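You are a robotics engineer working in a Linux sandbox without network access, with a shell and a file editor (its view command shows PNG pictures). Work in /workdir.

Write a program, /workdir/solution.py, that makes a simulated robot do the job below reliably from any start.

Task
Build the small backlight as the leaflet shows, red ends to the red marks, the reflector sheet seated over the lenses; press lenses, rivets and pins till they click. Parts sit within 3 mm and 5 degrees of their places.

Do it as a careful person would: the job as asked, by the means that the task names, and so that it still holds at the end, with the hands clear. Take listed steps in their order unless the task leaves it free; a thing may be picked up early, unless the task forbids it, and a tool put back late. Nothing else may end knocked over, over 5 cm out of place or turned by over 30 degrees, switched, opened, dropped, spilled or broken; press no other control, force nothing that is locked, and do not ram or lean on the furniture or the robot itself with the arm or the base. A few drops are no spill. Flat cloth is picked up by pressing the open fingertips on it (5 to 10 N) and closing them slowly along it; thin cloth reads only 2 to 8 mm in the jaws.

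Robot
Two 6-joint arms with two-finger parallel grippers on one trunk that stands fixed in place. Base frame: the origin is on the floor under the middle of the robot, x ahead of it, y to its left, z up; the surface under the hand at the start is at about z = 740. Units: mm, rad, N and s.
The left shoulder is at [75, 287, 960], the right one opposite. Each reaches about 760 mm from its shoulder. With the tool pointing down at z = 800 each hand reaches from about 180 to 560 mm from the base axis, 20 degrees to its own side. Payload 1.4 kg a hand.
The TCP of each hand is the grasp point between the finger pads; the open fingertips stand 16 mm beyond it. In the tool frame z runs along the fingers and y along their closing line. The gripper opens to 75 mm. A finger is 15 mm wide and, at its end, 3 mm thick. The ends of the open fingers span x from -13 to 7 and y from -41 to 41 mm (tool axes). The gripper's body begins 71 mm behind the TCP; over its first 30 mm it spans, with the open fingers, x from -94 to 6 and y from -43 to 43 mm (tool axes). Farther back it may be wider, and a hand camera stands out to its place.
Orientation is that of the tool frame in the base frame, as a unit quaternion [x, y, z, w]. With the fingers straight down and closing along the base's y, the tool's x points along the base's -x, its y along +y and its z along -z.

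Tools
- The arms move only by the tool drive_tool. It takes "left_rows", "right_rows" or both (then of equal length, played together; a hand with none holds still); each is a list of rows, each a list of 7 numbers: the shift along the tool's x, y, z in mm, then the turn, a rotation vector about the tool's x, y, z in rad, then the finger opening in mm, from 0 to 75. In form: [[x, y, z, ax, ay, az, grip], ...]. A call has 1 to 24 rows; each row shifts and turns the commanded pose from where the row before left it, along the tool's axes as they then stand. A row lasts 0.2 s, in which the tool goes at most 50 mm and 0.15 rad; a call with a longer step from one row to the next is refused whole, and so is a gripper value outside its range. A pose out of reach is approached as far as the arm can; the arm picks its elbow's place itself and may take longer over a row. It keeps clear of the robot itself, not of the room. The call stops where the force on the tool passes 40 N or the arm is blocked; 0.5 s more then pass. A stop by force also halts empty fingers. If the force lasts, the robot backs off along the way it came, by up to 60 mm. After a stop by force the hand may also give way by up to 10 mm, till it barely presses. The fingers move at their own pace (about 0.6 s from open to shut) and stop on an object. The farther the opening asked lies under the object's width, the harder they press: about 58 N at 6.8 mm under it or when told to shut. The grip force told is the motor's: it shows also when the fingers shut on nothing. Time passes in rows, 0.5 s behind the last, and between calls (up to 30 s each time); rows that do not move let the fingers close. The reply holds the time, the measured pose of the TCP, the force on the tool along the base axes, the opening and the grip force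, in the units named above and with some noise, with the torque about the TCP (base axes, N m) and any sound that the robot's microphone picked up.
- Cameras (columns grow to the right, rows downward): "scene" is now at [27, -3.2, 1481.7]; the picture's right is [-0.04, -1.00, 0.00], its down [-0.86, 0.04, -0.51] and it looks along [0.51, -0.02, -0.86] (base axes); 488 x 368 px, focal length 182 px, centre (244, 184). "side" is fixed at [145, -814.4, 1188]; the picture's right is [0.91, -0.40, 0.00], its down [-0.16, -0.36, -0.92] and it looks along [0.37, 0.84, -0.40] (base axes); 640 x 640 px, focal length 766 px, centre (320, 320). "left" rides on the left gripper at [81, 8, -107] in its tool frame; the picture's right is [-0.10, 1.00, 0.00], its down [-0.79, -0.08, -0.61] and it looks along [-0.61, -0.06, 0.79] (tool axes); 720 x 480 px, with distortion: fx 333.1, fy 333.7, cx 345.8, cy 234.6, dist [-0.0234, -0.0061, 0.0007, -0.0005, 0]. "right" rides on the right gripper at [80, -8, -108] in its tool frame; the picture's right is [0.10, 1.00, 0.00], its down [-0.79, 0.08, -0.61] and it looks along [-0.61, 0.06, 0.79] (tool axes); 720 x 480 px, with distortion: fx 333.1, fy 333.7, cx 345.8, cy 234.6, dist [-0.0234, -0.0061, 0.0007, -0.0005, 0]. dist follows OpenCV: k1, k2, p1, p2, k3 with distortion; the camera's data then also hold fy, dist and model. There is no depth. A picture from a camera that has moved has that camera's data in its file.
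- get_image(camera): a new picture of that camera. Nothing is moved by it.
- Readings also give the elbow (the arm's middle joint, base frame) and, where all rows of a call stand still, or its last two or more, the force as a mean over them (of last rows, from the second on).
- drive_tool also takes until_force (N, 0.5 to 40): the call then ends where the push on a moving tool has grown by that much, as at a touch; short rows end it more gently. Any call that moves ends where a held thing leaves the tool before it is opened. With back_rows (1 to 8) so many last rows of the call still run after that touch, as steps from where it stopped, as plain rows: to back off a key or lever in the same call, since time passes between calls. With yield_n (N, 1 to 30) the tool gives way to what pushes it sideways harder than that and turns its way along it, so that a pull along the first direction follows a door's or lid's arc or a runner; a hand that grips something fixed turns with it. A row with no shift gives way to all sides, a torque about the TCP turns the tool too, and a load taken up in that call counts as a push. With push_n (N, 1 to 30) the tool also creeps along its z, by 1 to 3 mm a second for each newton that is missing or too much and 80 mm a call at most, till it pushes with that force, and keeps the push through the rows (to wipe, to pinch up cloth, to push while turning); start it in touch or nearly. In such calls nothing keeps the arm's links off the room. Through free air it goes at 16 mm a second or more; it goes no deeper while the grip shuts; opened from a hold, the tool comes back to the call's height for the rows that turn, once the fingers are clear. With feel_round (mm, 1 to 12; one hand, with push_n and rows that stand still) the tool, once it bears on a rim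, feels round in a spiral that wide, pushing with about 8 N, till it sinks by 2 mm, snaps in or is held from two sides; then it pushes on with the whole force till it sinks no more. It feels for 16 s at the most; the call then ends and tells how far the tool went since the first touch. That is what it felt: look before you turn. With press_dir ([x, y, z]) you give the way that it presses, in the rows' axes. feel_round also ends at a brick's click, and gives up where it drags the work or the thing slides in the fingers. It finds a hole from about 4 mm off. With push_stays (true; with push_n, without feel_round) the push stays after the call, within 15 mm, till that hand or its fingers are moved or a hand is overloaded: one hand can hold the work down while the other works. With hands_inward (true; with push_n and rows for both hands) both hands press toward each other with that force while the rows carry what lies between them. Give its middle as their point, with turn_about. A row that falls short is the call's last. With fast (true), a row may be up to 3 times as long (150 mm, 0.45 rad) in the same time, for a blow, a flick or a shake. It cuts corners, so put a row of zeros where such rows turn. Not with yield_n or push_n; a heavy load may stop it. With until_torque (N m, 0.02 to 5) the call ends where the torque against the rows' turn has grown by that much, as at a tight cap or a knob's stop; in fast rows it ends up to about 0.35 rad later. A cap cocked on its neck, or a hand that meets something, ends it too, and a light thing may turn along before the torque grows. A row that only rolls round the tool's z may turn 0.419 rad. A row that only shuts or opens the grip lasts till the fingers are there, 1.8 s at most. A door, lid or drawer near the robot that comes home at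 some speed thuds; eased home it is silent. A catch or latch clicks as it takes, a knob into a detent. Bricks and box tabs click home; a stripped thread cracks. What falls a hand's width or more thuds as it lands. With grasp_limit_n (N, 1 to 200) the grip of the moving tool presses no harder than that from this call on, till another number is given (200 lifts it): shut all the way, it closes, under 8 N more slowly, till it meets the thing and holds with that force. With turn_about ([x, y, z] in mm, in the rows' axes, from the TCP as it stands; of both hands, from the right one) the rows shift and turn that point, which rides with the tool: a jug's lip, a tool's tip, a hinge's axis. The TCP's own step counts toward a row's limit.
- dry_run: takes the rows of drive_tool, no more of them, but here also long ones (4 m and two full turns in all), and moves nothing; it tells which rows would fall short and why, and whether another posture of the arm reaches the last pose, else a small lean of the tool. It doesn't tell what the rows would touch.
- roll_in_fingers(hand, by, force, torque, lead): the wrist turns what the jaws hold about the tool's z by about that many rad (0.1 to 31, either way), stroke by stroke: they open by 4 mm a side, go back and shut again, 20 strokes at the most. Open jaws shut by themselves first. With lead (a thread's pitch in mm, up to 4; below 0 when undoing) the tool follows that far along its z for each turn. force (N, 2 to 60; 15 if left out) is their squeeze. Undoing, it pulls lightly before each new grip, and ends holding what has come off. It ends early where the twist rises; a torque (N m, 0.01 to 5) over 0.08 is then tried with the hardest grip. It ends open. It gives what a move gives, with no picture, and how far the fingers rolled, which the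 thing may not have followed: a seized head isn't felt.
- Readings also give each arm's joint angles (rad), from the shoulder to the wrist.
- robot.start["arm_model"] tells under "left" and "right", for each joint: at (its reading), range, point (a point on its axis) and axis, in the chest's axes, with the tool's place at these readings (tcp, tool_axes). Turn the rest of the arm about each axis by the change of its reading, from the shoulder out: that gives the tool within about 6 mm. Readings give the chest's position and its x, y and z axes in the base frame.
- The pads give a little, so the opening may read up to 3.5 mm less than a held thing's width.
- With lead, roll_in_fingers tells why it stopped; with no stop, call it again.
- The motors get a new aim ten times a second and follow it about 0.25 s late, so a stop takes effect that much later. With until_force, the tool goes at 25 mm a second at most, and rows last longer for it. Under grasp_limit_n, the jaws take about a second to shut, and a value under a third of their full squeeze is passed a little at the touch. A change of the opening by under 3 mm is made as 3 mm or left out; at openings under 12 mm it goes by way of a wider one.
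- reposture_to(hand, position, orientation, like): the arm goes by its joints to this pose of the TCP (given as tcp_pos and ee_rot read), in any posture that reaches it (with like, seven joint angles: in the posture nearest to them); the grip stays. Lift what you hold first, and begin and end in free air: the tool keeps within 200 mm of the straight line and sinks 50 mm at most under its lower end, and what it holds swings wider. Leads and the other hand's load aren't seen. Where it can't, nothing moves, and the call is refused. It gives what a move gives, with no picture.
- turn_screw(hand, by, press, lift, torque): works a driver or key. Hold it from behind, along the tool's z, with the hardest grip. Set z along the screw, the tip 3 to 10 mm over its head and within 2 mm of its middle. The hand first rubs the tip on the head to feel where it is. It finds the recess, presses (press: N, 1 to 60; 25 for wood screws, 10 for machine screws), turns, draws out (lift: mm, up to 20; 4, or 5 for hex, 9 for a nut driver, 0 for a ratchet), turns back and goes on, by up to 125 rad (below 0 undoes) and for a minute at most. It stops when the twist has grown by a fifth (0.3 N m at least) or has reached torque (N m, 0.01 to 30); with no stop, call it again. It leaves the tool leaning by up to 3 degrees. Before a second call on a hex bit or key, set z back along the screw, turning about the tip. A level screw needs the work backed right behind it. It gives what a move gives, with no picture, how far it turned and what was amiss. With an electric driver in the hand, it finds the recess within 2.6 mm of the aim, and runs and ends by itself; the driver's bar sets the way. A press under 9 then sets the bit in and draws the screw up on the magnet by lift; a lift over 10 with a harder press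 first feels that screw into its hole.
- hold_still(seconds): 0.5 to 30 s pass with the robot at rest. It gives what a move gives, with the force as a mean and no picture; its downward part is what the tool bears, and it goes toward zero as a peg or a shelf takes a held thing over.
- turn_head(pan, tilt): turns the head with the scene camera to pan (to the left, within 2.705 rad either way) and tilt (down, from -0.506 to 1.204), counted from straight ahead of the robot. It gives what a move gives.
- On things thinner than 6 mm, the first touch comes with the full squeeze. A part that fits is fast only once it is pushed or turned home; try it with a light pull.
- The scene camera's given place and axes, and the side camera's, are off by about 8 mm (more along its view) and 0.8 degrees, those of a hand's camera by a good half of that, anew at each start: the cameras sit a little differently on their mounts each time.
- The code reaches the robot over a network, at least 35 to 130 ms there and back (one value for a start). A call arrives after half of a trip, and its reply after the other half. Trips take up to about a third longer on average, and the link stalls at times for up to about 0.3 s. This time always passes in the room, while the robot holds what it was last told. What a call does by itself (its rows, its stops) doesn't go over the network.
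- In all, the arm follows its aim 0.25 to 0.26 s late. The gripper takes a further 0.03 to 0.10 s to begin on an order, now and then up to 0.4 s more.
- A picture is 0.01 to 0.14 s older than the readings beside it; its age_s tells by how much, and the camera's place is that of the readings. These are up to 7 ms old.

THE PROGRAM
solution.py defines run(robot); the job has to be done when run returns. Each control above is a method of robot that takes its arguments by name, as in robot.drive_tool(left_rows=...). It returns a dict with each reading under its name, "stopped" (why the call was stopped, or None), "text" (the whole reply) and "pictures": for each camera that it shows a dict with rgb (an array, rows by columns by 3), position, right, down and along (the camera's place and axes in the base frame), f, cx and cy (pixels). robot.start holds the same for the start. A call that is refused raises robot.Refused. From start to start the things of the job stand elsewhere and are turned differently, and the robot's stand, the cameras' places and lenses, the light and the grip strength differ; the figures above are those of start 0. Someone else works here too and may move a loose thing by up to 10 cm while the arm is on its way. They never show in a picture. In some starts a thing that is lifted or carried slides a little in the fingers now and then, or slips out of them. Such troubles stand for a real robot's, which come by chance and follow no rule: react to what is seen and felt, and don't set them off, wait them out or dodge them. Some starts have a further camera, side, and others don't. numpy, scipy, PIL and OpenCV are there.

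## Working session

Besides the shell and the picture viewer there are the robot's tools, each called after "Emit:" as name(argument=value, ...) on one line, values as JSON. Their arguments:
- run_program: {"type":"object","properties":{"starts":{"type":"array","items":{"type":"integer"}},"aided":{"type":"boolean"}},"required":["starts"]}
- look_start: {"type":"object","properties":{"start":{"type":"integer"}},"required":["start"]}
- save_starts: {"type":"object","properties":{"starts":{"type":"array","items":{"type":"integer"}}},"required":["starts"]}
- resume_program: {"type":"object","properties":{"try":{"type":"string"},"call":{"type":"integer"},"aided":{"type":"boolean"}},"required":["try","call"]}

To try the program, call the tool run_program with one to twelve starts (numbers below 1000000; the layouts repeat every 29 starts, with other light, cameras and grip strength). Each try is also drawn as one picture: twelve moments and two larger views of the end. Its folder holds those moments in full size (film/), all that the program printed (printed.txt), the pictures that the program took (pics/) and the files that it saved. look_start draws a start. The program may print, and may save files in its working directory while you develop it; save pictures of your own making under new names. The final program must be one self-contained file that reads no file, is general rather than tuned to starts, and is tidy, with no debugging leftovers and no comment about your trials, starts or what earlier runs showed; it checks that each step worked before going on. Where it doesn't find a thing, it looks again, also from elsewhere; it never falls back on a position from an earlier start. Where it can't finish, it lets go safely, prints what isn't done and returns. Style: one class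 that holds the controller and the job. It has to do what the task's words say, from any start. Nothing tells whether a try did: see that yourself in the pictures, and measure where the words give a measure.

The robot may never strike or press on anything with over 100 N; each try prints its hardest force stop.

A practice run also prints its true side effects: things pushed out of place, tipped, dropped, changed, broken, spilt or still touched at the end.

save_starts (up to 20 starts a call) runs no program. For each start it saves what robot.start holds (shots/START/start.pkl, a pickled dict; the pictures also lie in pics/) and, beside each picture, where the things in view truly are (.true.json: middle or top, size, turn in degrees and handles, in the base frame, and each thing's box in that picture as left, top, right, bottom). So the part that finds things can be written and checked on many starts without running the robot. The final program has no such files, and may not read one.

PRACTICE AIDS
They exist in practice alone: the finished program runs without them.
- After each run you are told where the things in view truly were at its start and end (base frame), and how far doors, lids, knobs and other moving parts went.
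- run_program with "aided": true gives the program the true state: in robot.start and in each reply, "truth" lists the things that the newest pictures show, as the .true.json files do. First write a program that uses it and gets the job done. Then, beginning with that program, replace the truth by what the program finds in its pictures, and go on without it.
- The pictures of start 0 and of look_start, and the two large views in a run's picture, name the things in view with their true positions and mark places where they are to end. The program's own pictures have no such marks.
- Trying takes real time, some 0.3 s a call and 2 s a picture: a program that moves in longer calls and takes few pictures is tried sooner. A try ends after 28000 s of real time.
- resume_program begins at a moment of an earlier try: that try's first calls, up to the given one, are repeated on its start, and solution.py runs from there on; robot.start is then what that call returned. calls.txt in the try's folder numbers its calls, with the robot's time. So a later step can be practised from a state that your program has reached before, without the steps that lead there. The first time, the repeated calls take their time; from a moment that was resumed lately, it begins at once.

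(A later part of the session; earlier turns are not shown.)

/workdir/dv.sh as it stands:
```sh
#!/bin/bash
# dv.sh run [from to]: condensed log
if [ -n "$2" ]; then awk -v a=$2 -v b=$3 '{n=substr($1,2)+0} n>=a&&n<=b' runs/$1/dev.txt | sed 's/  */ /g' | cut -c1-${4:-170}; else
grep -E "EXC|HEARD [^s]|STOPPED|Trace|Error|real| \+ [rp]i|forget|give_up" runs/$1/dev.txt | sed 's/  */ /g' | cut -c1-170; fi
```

```bash
cd /workdir && cat sh.py | head -20; grep -ah "grip (0, 30)" runs/02*/dev.txt | sed 's/.*30) //' | cut -c1-4 | sort | uniq -c; ./dv.sh 025_start158 476 560 150 | grep -v " mv " | tail -32
```

```text
"""python3 sh.py run i j k ... [-c x0,y0,x1,y1] : montage of logged pictures with model overlay (state before the picture)"""
import sys; from rp import *
a=sys.argv[1:]; crop=None; raw='-r' in a
if raw: a.remove('-r')
if '-c' in a: k=a.index('-c'); crop=list(map(int,a[k+1].split(','))); del a[k:k+2]
R=Rep(a[0]); ims=[]
for i in map(int,a[1:]):
    if R.L[i][1]['camera'] not in HANDS:
        ims.append(cv2.resize(list(dec(R.L[i][2])['pictures'].values())[0]['rgb'],(720,480),interpolation=cv2.INTER_CUBIC)); continue
    v=R.photo(i,True); b=R.b; im=v.rgb.astype('u1'); x0,y0,x1,y1=crop or (0,0,720,480); s=min(720/(x1-x0),480/(y1-y0))
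    im=cv2.resize(im[y0:y1,x0:x1],None,fx=s,fy=s,interpolation=cv2.INTER_CUBIC)
    for t in b.things*(not raw):
        P=b.pose_of(t)
        if apply(inverse(v.camera),P[:3,3])[2]<20: continue
        pts=MARKS[t.kind][:,:3] if t.kind in MARKS else b.outline(v,t.kind,P)[0][::3]
        for p in b.project(v,apply(P,pts)): cv2.circle(im,tuple((((p-[x0,y0]+.5)*s-.5)*16).astype(int)),20 if t.kind in MARKS else 10,(255,0,0) if t.kind!='strip' else (0,0,255),-1,cv2.LINE_AA,4)
    cv2.putText(im,str(i),(5,20),0,.7,(255,255,0),2); ims.append(im)
while len(ims)%2 and len(ims)>1: ims.append(ims[0]*0)
save('m',np.vstack([np.hstack(ims[k:k+2]) for k in range(0,len(ims),2)]))
      1 16.7
     10 16.8
      4 16.9
      6 17.0
      3 17.1
      2 17.2
[511 780s] load w 12.2 [-0.12 -0.05 -0.14 0.08 -1.18 -0.04] rivet#25:42/0.66/d0.4
[513 781s] look left pan#9:5/0.16/d1.5 sheet#10:11/0.18/d0.3 rivet#22:40/0.73/d0.7 pin#29:70/0.35/d1.0
[513 781s] load w 12.2 [-0.11 -0.02 -0.13 0.16 -1.84 -0.06] rivet#25:55/0.66/d0.1
[513 781s] press_home left 
[517 787s] HEARD snap
[519 788s] let_go left [ 70. -59. 3.5] pan#9[443.1 203.6 740. ]y90t0
[520 789s] grip (23,) 23.4 [503.9 272.8 754.9]
[521 790s] fit_one rivet
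[521 790s] pick right rivet#23[647.7 -64.6 740. ]y-4t0 cost4.6 lean40 -> (-70.0, 59.0, 3.5)
[524 800s] look right ('rivet', True) pin#28:75/0.43/d0.8 pin#29:63/0.35/d2.6 rivet#23:73/0.46/d0.9
[526 802s] look right ('rivet', True) pin#28:72/0.39/d0.2 pin#29:75/0.29/d0.2 rivet#23:70/0.39/d0.2
[528 805s] grip (0, 50) 12.2 [650.7 -62.9 754.3]
[529 806s] deliver right rivet#23[647.3 -64.4 778.3]y-4t0 cost0.4 lean40 -> (-70.0, 59.0, 3.5)
[531 810s] look right ('pan', True) sheet#10:12/0.27/d1.6 pan#9:4/0.82/d0.1
[531 810s] load w 12.2 [-0.06 -0.01 0.13 -0.04 -0.81 0.03] rivet#23:50/0.66/d0.4
[533 812s] look right pan#9:4/0.28/d0.9 sheet#10:4/0.41/d0.1
[533 812s] load w 12.2 [-0.17 -0.01 0.22 -0.01 -1.4 -0.01] rivet#23:47/0.57/d0.3
[533 812s] press_home right 
[541 823s] HEARD snap
[543 824s] let_go right [-70. 59. 3.5] pan#9[442.6 202.7 740. ]y90t0
[544 825s] grip (23,) 23.1 [384.2 137.2 756.1]
[545 826s] fit_one rivet
[545 826s] pick left rivet#22[620.1 75.9 740.6]y165t55 cost5.7 lean12 -> (70.0, 59.0, 3.5)
[549 838s] look left ('rivet', True) pin#26:72/0.35/d1.4 pin#28:73/0.33/d0.2 rivet#22:54/0.73/d1.0
[551 840s] look left ('rivet', False)
[553 843s] grip (0, 50) 12.5 [609.6 79.9 746.9]
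[554 844s] deliver left rivet#22[621.7 77. 778.7]y165t55 cost0.1 lean12 -> (70.0, 59.0, 3.5)
[556 847s] look left ('pan', True) sheet#10:11/0.23/d2.6 pan#9:7/1.24/d0.3
[556 847s] load w 12.5 [0. 0. 0. 0. 0. 0.]
[558 849s] look left pan#9:6/0.29/d0.8 sheet#10:11/1.02/d0.4
[558 849s] load w 12.5 [0. 0. 0. 0. 0. 0.]
[558 849s] press_home left 
```

```bash
cd /workdir && wc src/* && cat src/00_head* src/10_kin* src/20_filter*
```

```text
  266  1920 12674 src/00_head.py
   60   372  3170 src/10_kin.py
  157   900  7947 src/20_filter.py
  190  1293 10657 src/30_vision.py
   91   686  5889 src/35_parts.py
  150   977  8597 src/40_motion.py
  235  1739 14590 src/45_plan.py
  134  1014  8854 src/50_find.py
  169  1005  9622 src/55_look.py
  242  1253 11752 src/60_job.py
   23    78   932 src/70_run.py
 1717 11237 94684 total
"""Builds the small backlight: strips, lenses, reflector sheet, rivets, pins.

The arms' readings are off by millimetres and degrees, so everything is guided
by the hand cameras. Each camera is calibrated on the outline of its own
fingers. One Kalman filter then learns the errors of both arms together with
the places of all things, from the round marks that the things carry.
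Poses are 4 x 4 matrices; units are mm, rad and N.
"""
import itertools
from types import SimpleNamespace as Record

import cv2
import numpy as np
from numpy.linalg import inv as inverse
from scipy import ndimage
from scipy.linalg import block_diag

DEG = np.pi / 180
HANDS = ("left", "right")
UP = np.array([0.0, 0.0, 1.0])

# The arms. Joint angles count from the posture with the upper arm upright, the
# forearm level and the tool down; the left arm is the mirror of the right one.
SHOULDER = {"left": np.array([60.0, 300, 960]), "right": np.array([60.0, -300, 960])}
JOINT_SIGN = {"left": np.array([-1.0, 1, 1, 1, -1, -1]), "right": np.ones(6)}
JOINT_ZERO = np.array([0, 0, 1, 1, 1, 0]) * np.pi / 2
JOINT_AXES = np.array([[0.0, 0, 1], [0, 1, 0], [0, 1, 0], [0, 1, 0], [-1, 0, 0], [0, 0, -1]])
LINKS = np.array([[20, 0, 0], [0, 0, 264], [245, 0, 60], [0, 0, -74], [0, 0, 0], [-44, 0, -166.3]])
JOINT_LOW = np.array([-2.5, -1.53, 0.45, -1.53, 0.04, -2.059]) - JOINT_ZERO
JOINT_HIGH = np.array([2.5, 2.05, 3.05, 1.535, 3.1, 2.059]) - JOINT_ZERO
JOINT_STIFFNESS = np.array([350e3, 350e3, 350e3, 40e3, 40e3, 40e3])

# An arm's errors, their usual size and their spread: turn and shift of its foot, joint
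# offsets, sag of four joints, turn and shift of the tool, the play of the joints, and
# the shoulder's sag under the forearm.
ARM_USUAL = np.r_[0, -1.2, 0, 0, 0, 0, 0, 0.65, 0.3, 0, 0, 0, 0.3, 0, 0.5, 0.4, np.zeros(12), 0.3] * DEG
ARM_SPREAD = np.r_[[0.5 * DEG] * 3, 14, 14, 10, np.array([1, 1, 1, 4, 3, 3]) * DEG,
                   np.array([0.25, 0.25, 0.3, 0.6]) * DEG, [0.4 * DEG] * 3, [0.6] * 3,
                   np.array([0.1, 0.04, 0.04, 0.08, 0.08, 0.12, 0.5]) * DEG]
PLAY = slice(22, 28)

# The ways in which a thing's pose may be off: three shifts and three turns.
ON_THE_LEVEL = np.array([1.0, 1, 0, 0, 0, 1])
IN_THE_JAWS = np.array([1.0, 0.3, 1, 0.2, 1, 0.2])
ASKEW = np.array([1.4, 0.7, 1.4, 3.4, 1, 3.4])
IN_THE_PINCH = np.array([1.0, 1, 1, 10, 5, 5])
ANY_SHIFT = np.array([1.0, 1, 1, 0, 0, 0])
ANY_WAY = np.ones(6)

# Corners of a finger's outline in tool axes (y from its inner face), and the
# stretches between them that show against the background.
FINGER = np.array([[4.9, 0.15, 16], [5.6, 2.63, 16.37], [5.4, 7.6, -10.9],
                   [5.9, 14.35, -28], [-6.1, 0.03, 15.7], [-31.5, 0.45, -14]])
FINGERTIPS = np.array([0.0, 0, 16])
FINGER_EDGES = ((0, 1, 0.35, 0.65, 3), (1, 2, 0.12, 0.8, 12), (2, 3, 0.3, 1, 8),
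                (4, 0, 0.25, 0.8, 5), (5, 4, 0.3, 0.9, 10))
FINGER_HULLS = (np.vstack([FINGER[[0, 1, 2, 4, 5]], [[5.4, 0, -11], [-6, 2.5, 15.7]]]),
                np.vstack([FINGER[[2, 3, 5]], [[5.4, 0, -11], [6, 0, -60], [6, 30, -60],
                                               [-75, 0, -55], [-75, 30, -60]]]))

# Balls that stand for the hand when it must keep clear of things: x, y, z, radius.
FINGER_BALLS = np.vstack([np.linspace(a, b, n) for a, b, n in (
    ((5, 0, 16, 0), (-6, 0, 16, 0), 3), ((5, 2.6, 16, 0), (5.4, 7.6, -11, 2), 5),
    ((5.6, 11, -20, 2), (6, 30, -60, 3), 4), ((5.2, 0, 6, 1), (6, 0, -60, 3), 6),
    ((-6, 2.6, 16, 0), (-40, 12, -21, 2), 6), ((-14, 0, 6, 1), (-40, 0, -21, 2), 3),
    ((-55, 0, -29, 2), (-95, 0, -40, 2), 4), ((-55, 16, -29, 2), (-95, 20, -40, 2), 4),
    ((-95, 0, -50, 3), (-95, 0, -70, 3), 3), ((-95, 13, -50, 3), (-95, 16, -70, 3), 3),
    ((-95, 26, -50, 3), (-95, 32, -70, 3), 3))])
HAND_BALLS = np.array([(x, y, -80, 10) for x in (0, -45, -90) for y in (-43, -15, 15, 43)]
                      + [(x, 0, -120, 8) for x in (20, 40, 60)]
                      + [(-44 + 35 * x, 35 * y, z, 10) for x, y in ((1, 0), (-1, 0), (0, 1), (0, -1))
                         for z in (-130, -180, -240)])
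CAMERA_BALLS = np.array([(x, y, z, 2) for x in (-11, 0, 11) for y in (-11, 11) for z in (-2, -13, -24)])

# Heights: the table's in the base frame, the others above the table.
TABLE = 740.0
BOARD_TOP = 12.0
PAN_FLOOR = 8.0
PAN_RAILS = 11.0
PAN_RIM = 39.0
CRUISE = 50.0

# Postures: degrees outward from the shoulder, reach, height, degrees of lean.
PARKED = (65, 240, 990, 0)

# Ways for a hand to evade things: how far up, how far back, degrees of lean.
EVASIONS = np.array(list(itertools.product((0, 8, 16, 25, 35, 50, 70, 100, 140, 180), range(0, 241, 20), (0, 15))))

# Ways to look at a thing: distance, degrees of twist and degrees of lean.
VIEWPOINTS = ((250, 0, 15), (220, 40, 5), (300, -30, 15))

# Places in the pan, whose x runs away from the red end.
STRIP_ROWS = (-34.0, 34.0)
LED_STEPS = (-103.0, -35.0, 35.0, 103.0)
RIVET_HOLES = tuple((x, y) for x in (-70.0, 70.0) for y in (-59.0, 59.0))
PIN_HOLES = tuple((x, 0.0) for x in (-125.0, -69.0, 69.0, 125.0))

SEATS = {
    "strip": [(0.0, y, PAN_FLOOR) for y in STRIP_ROWS],
    "lens": [(x, y, PAN_RAILS) for x in LED_STEPS for y in STRIP_ROWS],
    "sheet": [(0.0, 0.0, PAN_RAILS)],
    "rivet": [(x, y, PAN_RAILS - 7.5) for x, y in RIVET_HOLES],
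    "pin": [(x, y, PAN_RAILS - 7.5) for x, y in PIN_HOLES],
}

# Places on the wooden board that holds the strips and the lenses.
STRIP_RESTS = ((0.0, 82.0, 22.0), (0.0, 32.0, 22.0))
LENS_POSTS = tuple((x, y, 21.0) for x in (-145.0, -103.0, -61.0, -19.0) for y in (-25.0, -75.0))
BOARD_HOLES = tuple((x, -75.0, BOARD_TOP - 9) for x in (25.0, 65.0, 105.0, 145.0))

# Round marks of the large things: x, y, z (from the underside), radius, look.
DARK, BRIGHT, YELLOW = range(3)
MARKS = {
    "pan": np.array([(x, y, PAN_RAILS, 2.75, DARK) for x, y in PIN_HOLES]
                    + [(x, y, PAN_RAILS, 2.0, DARK) for x, y in RIVET_HOLES]
                    + [(x, y, 39.4, 1.9, BRIGHT) for x in range(-160, 161, 80) for y in (-106, 106)]),
    "board": np.array([(x, y, 12, r, DARK) for x in (25, 65, 105, 145)
                       for y, r in ((-25, 2.55), (-75, 3.55))]),
    "sheet": np.array([(x, y, 0.6, 10.5, DARK) for x in LED_STEPS for y in STRIP_ROWS]
                      + [(x, y, 0.6, 4.5, DARK) for x in (-126, 0, 126) for y in STRIP_ROWS]
                      + [(x, y, 0.6, 4.5, DARK) for x, y in PIN_HOLES]
                      + [(x, y, 0.6, 3.7, DARK) for x, y in RIVET_HOLES]
                      + [(x, y, 0.6, 1.5, DARK) for x in (-35, 35) for y in (-16, -8, 8, 16)]),
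    "strip": np.array([(x, 0, 2.9, 2.5, DARK) for x in (-126, 0)]
                      + [(x, 0, 3.0, 2.2, YELLOW) for x in (-16, 16)]
                      + [(x, 0, 5.3, 1.8, YELLOW) for x in LED_STEPS]),
}
HALF_SIZE = {"pan": (184, 109), "board": (165, 102), "sheet": (174, 99), "strip": (135, 9)}

# How they look from afar: their material, the height of their rim, and the cells that gaps in them span.
LOOKS = {"pan": ("grey", 37, 1), "board": ("wood", 12, 17), "sheet": ("white", 26, 1), "strip": ("white", 15, 1)}

# Profiles of the round parts: radius and height of each ring, from below.
PROFILES = {
    "lens": np.array([(9.5, 0), (9.5, 1.5), (9, 3), (9, 6.3), (8.3, 7.6), (6, 9)]),
    "rivet": np.array([(0.7, 0), (2, 3), (2, 9), (7, 9), (7, 16.5), (5.5, 18)]),
    "pin": np.array([(1.2, 0), (2.8, 3.5), (2.8, 9), (7, 9), (7, 18), (3.2, 18), (0.7, 34)]),
}

# The middle of their thick part, and the tilts in degrees at which they can rest.
MIDDLE = {"lens": 4.5, "rivet": 13.5, "pin": 13.5}
TILTS = {"lens": (0,), "rivet": (0, 55, 90, 180), "pin": (0, 90)}

# How parts are handled, in the leaflet's order: their width in the jaws, the opening to go
# round them and to let go, the squeeze, the height of the fingers' lowest corner on them,
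# how far above their seat they are lined up and let go, and the hardest push on them.
HANDLING = {
    "strip": Record(width=17, around=30, loose=23, squeeze=30, low=0.4, above=12.5, drop=2.5, push=7),
    "lens": Record(width=17.4, around=32, loose=27, squeeze=50, low=2.2, above=5, drop=0, push=22),
    "sheet": Record(width=0, around=14, loose=6, squeeze=25, low=0.0, above=13, drop=9, push=0),
    "rivet": Record(width=12.5, around=26, loose=23, squeeze=50, low=11.5, above=12, drop=0, push=22),
    "pin": Record(width=12.5, around=26, loose=23, squeeze=50, low=11.5, above=12, drop=0, push=22),
}
SHEET_BITE = 14.0
GIVE = 0.22
DEEPER = 2.2
RELAY_COST = 6.0
MOST_FAILURES = 12

# The map of how high things stand: its corner, its cell and its number of cells.
MAP_CORNER = np.array([50.0, -750.0])
MAP_CELL = 2.0
MAP_SHAPE = (500, 850)
MAP_CELLS = (np.moveaxis(np.indices(MAP_SHAPE), 0, -1) + 0.5) * MAP_CELL + MAP_CORNER
MAP_REACH = np.linalg.norm(np.abs(MAP_CELLS) - SHOULDER["left"][:2], axis=-1)
TABLE_AND_STAND = np.where(np.all(np.abs(MAP_CELLS) < (170, 425), -1), 900, TABLE).astype(np.float32)


Setback = RuntimeError


def shift(x=0.0, y=0.0, z=0.0):
    pose = np.eye(4)
    pose[:3, 3] = x, y, z
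    return pose


def turn(x=0.0, y=0.0, z=0.0):
    pose = np.eye(4)
    pose[:3, :3] = cv2.Rodrigues(np.array([x, y, z], float))[0]
    return pose


def turn_of(pose):
    """The rotation vector of a pose."""
    rotation = pose[:3, :3]
    sine = (rotation - rotation.T)[[2, 0, 1], [1, 2, 0]] / 2
    size = np.linalg.norm(sine)
    return sine * np.arctan2(size, (np.trace(rotation) - 1) / 2) / max(size, 1e-12)


def part_of(pose, share):
    return shift(*share * pose[:3, 3]) @ turn(*share * turn_of(pose))


def apply(pose, points):
    """Points in the axes of a pose (or of each of a stack of poses), in the outer axes."""
    origin = pose[:3, 3] if pose.ndim == 2 else pose[..., None, :3, 3]
    return np.asarray(points, float) @ np.swapaxes(pose[..., :3, :3], -1, -2) + origin


def wrap(angle):
    return (angle + np.pi) % (2 * np.pi) - np.pi


def length(vectors):
    return np.linalg.norm(vectors, axis=-1)


def slopes(function, at, step=1e-5):
    """The value of a function and its Jacobian, by finite differences."""
    value = function(at)
    columns = [(function(at + step * unit) - value) / step for unit in np.eye(len(at))]
    return value, np.array(columns).T


def pointing_down(heading, lean=0.0):
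    """The tool with its camera facing `heading`, the fingers leaning that way by `lean`."""
    return turn(z=heading) @ turn(y=np.pi - lean)


def optics_of(picture):
    """What it takes to project into a picture: the lens, and the camera's pose as given."""
    camera = shift(*picture["position"])
    left, _, right = np.linalg.svd(np.array([picture["right"], picture["down"], picture["along"]]).T)
    camera[:3, :3] = left @ right
    return Record(camera=camera, rgb=np.asarray(picture["rgb"], np.float32), edges=None,
                  focal=np.array([picture["f"], picture.get("fy", picture["f"])]),
                  centre=np.array([picture["cx"], picture["cy"]]),
                  distortion=np.array(picture.get("dist", np.zeros(5)), float))


class BacklightBuilder:
    """The controller of the two arms and the job."""

    def __init__(self, robot):
        self.robot = robot
        self.state = np.zeros(0)
        self.covariance = np.zeros((0, 0))
        self.things = []
        self.pan = None
        self.clicked = False
        self.setbacks = self.failures = 0
        self.last_loss = SHOULDER["right"][:2]
        self.head_error = np.eye(4)
        self.table = np.zeros(MAP_SHAPE, bool)
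        self.fixtures = TABLE_AND_STAND
        self.arms = {hand: Record(index=self.add_states(ARM_SPREAD), grip=75.0, held=None, lag=np.eye(4))
                     for hand in HANDS}
        self.read(robot.start)
        for hand, arm in self.arms.items():
            arm.command, arm.seen_at = self.forward(hand, arm.joints), arm.joints
            arm.mount = inverse(arm.command) @ optics_of(robot.start["pictures"][hand]).camera
            self.anchor(hand)

    def read(self, reply):
        """Takes in a reply. The joint readings are refined by the finer reading of the TCP."""
        self.reading = reply
        for hand, arm in self.arms.items():
            joints = JOINT_SIGN[hand] * (np.delete(reply[hand + "_joint angles"], 2) - JOINT_ZERO)
            tcp, jacobian = slopes(lambda q: self.forward(hand, q)[:3, 3], joints)
            gap = np.array(reply[hand + "_tcp_pos"]) - tcp
            arm.joints = joints + jacobian.T @ np.linalg.solve(jacobian @ jacobian.T + 3000 * np.eye(3), gap)
            arm.width = reply[hand + "_width"]
            arm.force = np.array(reply.get(hand + "_mean force", reply[hand + "_wrist_force"]))

    # ------------------------------------------------------------ kinematics

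    @staticmethod
    def forward(hand, joints):
        pose = shift(*SHOULDER[hand])
        for axis, angle, link in zip(JOINT_AXES, joints, LINKS):
            pose[:3, :3] = pose[:3, :3] @ cv2.Rodrigues(axis * angle)[0]
            pose[:3, 3] += pose[:3, :3] @ link
        pose[:3, [0, 2]] *= -1
        return pose

    @staticmethod
    def backward(hand, poses):
        """The joint angles for one or many tool poses; NaN where the arm is too short."""
        across, closing, along, tcp = np.moveaxis(poses[..., :3, :], -1, 0)
        x, y, z = np.moveaxis(tcp + LINKS[5, 2] * along + LINKS[5, 0] * across - SHOULDER[hand], -1, 0)
        swing = np.arctan2(y, x)

        def aside(axis):
            return axis[..., 1] * np.cos(swing) - axis[..., 0] * np.sin(swing)

        pitch = np.arctan2(-along[..., 0] * np.cos(swing) - along[..., 1] * np.sin(swing), -along[..., 2])
        out = np.hypot(x, y) - LINKS[0, 0] - LINKS[3, 2] * np.sin(pitch)
        up = z - LINKS[3, 2] * np.cos(pitch)
        upper, fore = length(LINKS[1:3])
        cosine = (out ** 2 + up ** 2 - upper ** 2 - fore ** 2) / (2 * upper * fore)
        bend = np.arccos(np.where(np.abs(cosine) <= 1, cosine, np.nan))
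        shoulder = np.arctan2(out, up) - np.arctan2(fore * np.sin(bend), upper + fore * cosine)
        elbow = bend - np.arctan2(LINKS[2, 0], LINKS[2, 2])
        return np.stack([swing, shoulder, elbow, pitch - shoulder - elbow, np.arcsin(np.clip(-aside(along), -1, 1)),
                         np.arctan2(aside(across), aside(closing))], -1)

    @staticmethod
    def joint_errors(joints, errors):
        upper, fore, hand = np.moveaxis(np.cumsum(joints[..., 1:4], -1), -1, 0)
        sag = np.zeros(joints.shape)
        sag[..., 1:5] = errors[12:16] * np.stack([np.sin(upper), np.cos(fore), -np.sin(hand), -np.sin(joints[..., 4])], -1)
        sag[..., 1] += errors[28] * np.cos(fore)
        return errors[6:12] + sag + errors[PLAY]

    @staticmethod
    def end_errors(hand, errors):
        foot = shift(*(SHOULDER[hand] + errors[3:6])) @ turn(*errors[:3]) @ shift(*-SHOULDER[hand])
        return foot, shift(*errors[19:22]) @ turn(*errors[16:19])

    def tool_pose(self, hand, joints=None, errors=None):
        """Where the tool truly is at these joint readings, as far as known."""
        joints = self.arms[hand].joints if joints is None else joints
        errors = self.state[self.arms[hand].index] if errors is None else errors
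        foot, tool = self.end_errors(hand, errors)
        return foot @ self.forward(hand, joints + self.joint_errors(joints, errors)) @ tool

    def joints_for(self, hand, poses):
        """The joint readings at which the tool truly has these poses; NaN out of reach."""
        errors = self.state[self.arms[hand].index]
        foot, tool = self.end_errors(hand, errors)
        true = self.backward(hand, inverse(foot) @ poses @ inverse(tool))
        joints = true - self.joint_errors(true - errors[6:12], errors)
        return np.where(np.all((joints > JOINT_LOW) & (joints < JOINT_HIGH), -1, keepdims=True), joints, np.nan)

    # ---------------------------------------------------------------- filter

    def add_states(self, spread):
        index = np.arange(len(spread)) + len(self.state)
        self.state = np.pad(self.state, (0, len(spread)))
        self.covariance = np.pad(self.covariance, (0, len(spread)))
        self.covariance[index, index] = np.square(spread)
        return index

    def anchor(self, hand):
        """Starts an arm's errors off: they nearly cancel at the table in front of its shoulder."""
        index, place = self.arms[hand].index, SHOULDER[hand] + [240, 0, -180]
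        joints = self.backward(hand, shift(*place) @ pointing_down(0))
        tcp, jacobian = slopes(lambda errors: self.tool_pose(hand, joints, errors)[:3, 3], ARM_USUAL)
        cross = ARM_SPREAD[:, None] ** 2 * jacobian.T
        gain = cross @ inverse(jacobian @ cross + 2.5 ** 2 * np.eye(3))
        self.state[index] = ARM_USUAL + gain @ (place - tcp)
        self.covariance[np.ix_(index, index)] -= gain @ cross.T

    def add_thing(self, kind, pose, spread, parent=None):
        thing = Record(kind=kind, index=self.add_states(ANY_WAY).tolist(), seat=None,
                       examined=False, badly_held=False, seen=False)
        self.put(thing, pose, spread, parent)
        self.things.append(thing)
        return thing

    def forget(self, thing):
        self.things = [other for other in self.things if other is not thing]

    def put(self, thing, pose, spread, parent=None, hand=None):
        """Notes that a thing has about this pose, in the axes of what it rests on or of the hand that holds it.

        Its states are how far it is shifted and turned from there.
        """
        thing.parent, thing.hand, thing.rest = parent, hand, pose
        self.state[thing.index] = 0
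        self.covariance[thing.index, :] = self.covariance[:, thing.index] = 0
        self.loosen(thing, spread)

    def loosen(self, thing, spread):
        """Makes a thing's pose less sure; turns count by how far they take its ends."""
        lever = 150 if thing.kind in MARKS else 20
        self.covariance[thing.index, thing.index] += np.r_[spread[:3], np.minimum(spread[3:] / lever, 0.25)] ** 2

    def local_pose(self, thing, state=None):
        offsets = (self.state if state is None else state)[thing.index]
        pivot = FINGERTIPS if thing.hand else thing.rest[:3, 3]
        return shift(*pivot + offsets[:3]) @ turn(*offsets[3:]) @ shift(*-pivot) @ thing.rest

    def pose_of(self, thing, state=None):
        if thing is None:
            return np.eye(4)
        under = self.tool_pose(thing.hand) if thing.hand else self.pose_of(thing.parent, state)
        return under @ self.local_pose(thing, state)

    def chain(self, thing):
        """A thing and all that it rests on."""
        return [] if thing is None else [thing, *self.chain(thing.parent)]

    def all_of(self, *kinds):
        return [thing for thing in self.things if thing.kind in kinds]

    def turn_to(self, view):
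        """Readies the filter for a picture: the joints come to rest elsewhere in their play after each move."""
        arm = self.arms[view.hand]
        moved = np.abs(view.joints - arm.seen_at).max()
        keep = 0.95 if moved < 4e-4 else 0.6 * np.exp(-moved / 0.1)
        index = arm.index[PLAY]
        self.state[index] *= keep
        self.covariance[index, :] *= keep
        self.covariance[:, index] *= keep
        self.covariance[index, index] += (1 - keep ** 2) * ARM_SPREAD[PLAY] ** 2
        self.covariance[arm.index, arm.index] += (0.004 * ARM_SPREAD) ** 2
        arm.seen_at = view.joints
        self.place_camera(view)

    def expectation(self, view, thing, points, at=None):
        """Pixels at which points of a thing should show, their Jacobian, and the states that it is over."""
        arm = self.arms[view.hand]
        index = np.concatenate([link.index for link in self.chain(thing) + [arm] * (not thing.hand)])
        state = (self.state if at is None else at).copy()

        def pixels(values):
            state[index] = values
            if thing.hand:
                in_tool = self.local_pose(thing, state)
            else:
                in_tool = inverse(self.tool_pose(view.hand, view.joints, state[arm.index])) @ self.pose_of(thing, state)
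            return self.project(view, apply(in_tool, points), arm.mount).ravel()

        return *slopes(pixels, state[index]), index

    def forecast(self, view, thing, points):
        """Pixels at which points of a thing should show, and their covariance."""
        expected, jacobian, index = self.expectation(view, thing, points)
        return expected, jacobian @ self.covariance[np.ix_(index, index)] @ jacobian.T

    def absorb(self, view, thing, points, pixels, noise, normals=None):
        """Iterated Kalman update with points of a thing that were seen at these pixels.

        Points of an outline count only along its normals, and its size tells nothing.
        """
        axes = np.tile(np.eye(2), (len(points), 1, 1)) if normals is None else normals[:, None]
        shared = 0 if normals is None else 3.0 ** 2
        state, weights, measure = self.state, np.ones(len(points)), block_diag(*axes)
        for _ in range(3):
            expected, jacobian, index = self.expectation(view, thing, points, state)
            jacobian = measure @ jacobian
            gap = measure @ (np.ravel(pixels) - expected) + jacobian @ (state - self.state)[index]
            cross = self.covariance[:, index] @ jacobian.T
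            scatter = np.diag(np.repeat(noise ** 2 / weights, axes.shape[1])) + shared
            gain = cross @ inverse(jacobian @ cross[index] + scatter)
            state = self.state + gain @ gap
            left = length((gap - jacobian @ (state - self.state)[index]).reshape(len(points), -1))
            weights = 1 / (1 + (left / (2 * noise)) ** 2)
        self.state = state
        self.covariance = self.covariance - gain @ cross.T
        self.covariance = (self.covariance + self.covariance.T) / 2
        self.place_camera(view)
        return left

    def place_camera(self, view):
        view.camera = self.tool_pose(view.hand, view.joints) @ self.arms[view.hand].mount

    @staticmethod
    def associate(expected, covariance, candidates):
        """Picks for as many marks as possible a candidate pixel, so that all agree with each other."""
        best, best_score = {}, 0.0
        for first, options in enumerate(candidates):
            for pixel in options:
                mean, spread, chosen, score = expected.copy(), covariance.copy(), {}, 0.0
                offers = [(first, pixel)]
                while offers:
                    costs = []
                    for mark, offer in offers:
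                        rows = slice(2 * mark, 2 * mark + 2)
                        gap = offer - mean[rows]
                        costs.append(gap @ np.linalg.solve(spread[rows, rows], gap))
                    if min(costs) > 14:
                        break
                    mark, offer = offers[int(np.argmin(costs))]
                    rows = slice(2 * mark, 2 * mark + 2)
                    gain = spread[:, rows] @ np.linalg.inv(spread[rows, rows])
                    mean = mean + gain @ (offer - mean[rows])
                    spread = spread - gain @ spread[rows, :]
                    if not chosen:
                        offers = [(m, o) for m, some in enumerate(candidates) for o in some]
                        costs = [min(costs)] * len(offers)
                    chosen[mark] = offer
                    score += 1 - min(costs) / 20
                    offers = [o for o, cost in zip(offers, costs) if o[0] != mark and cost < 40]
                if score > best_score:
                    best, best_score = chosen, score
            if len(best) >= max(4, 0.8 * sum(len(some) > 0 for some in candidates)) and first > 3:
                break
        return best
```

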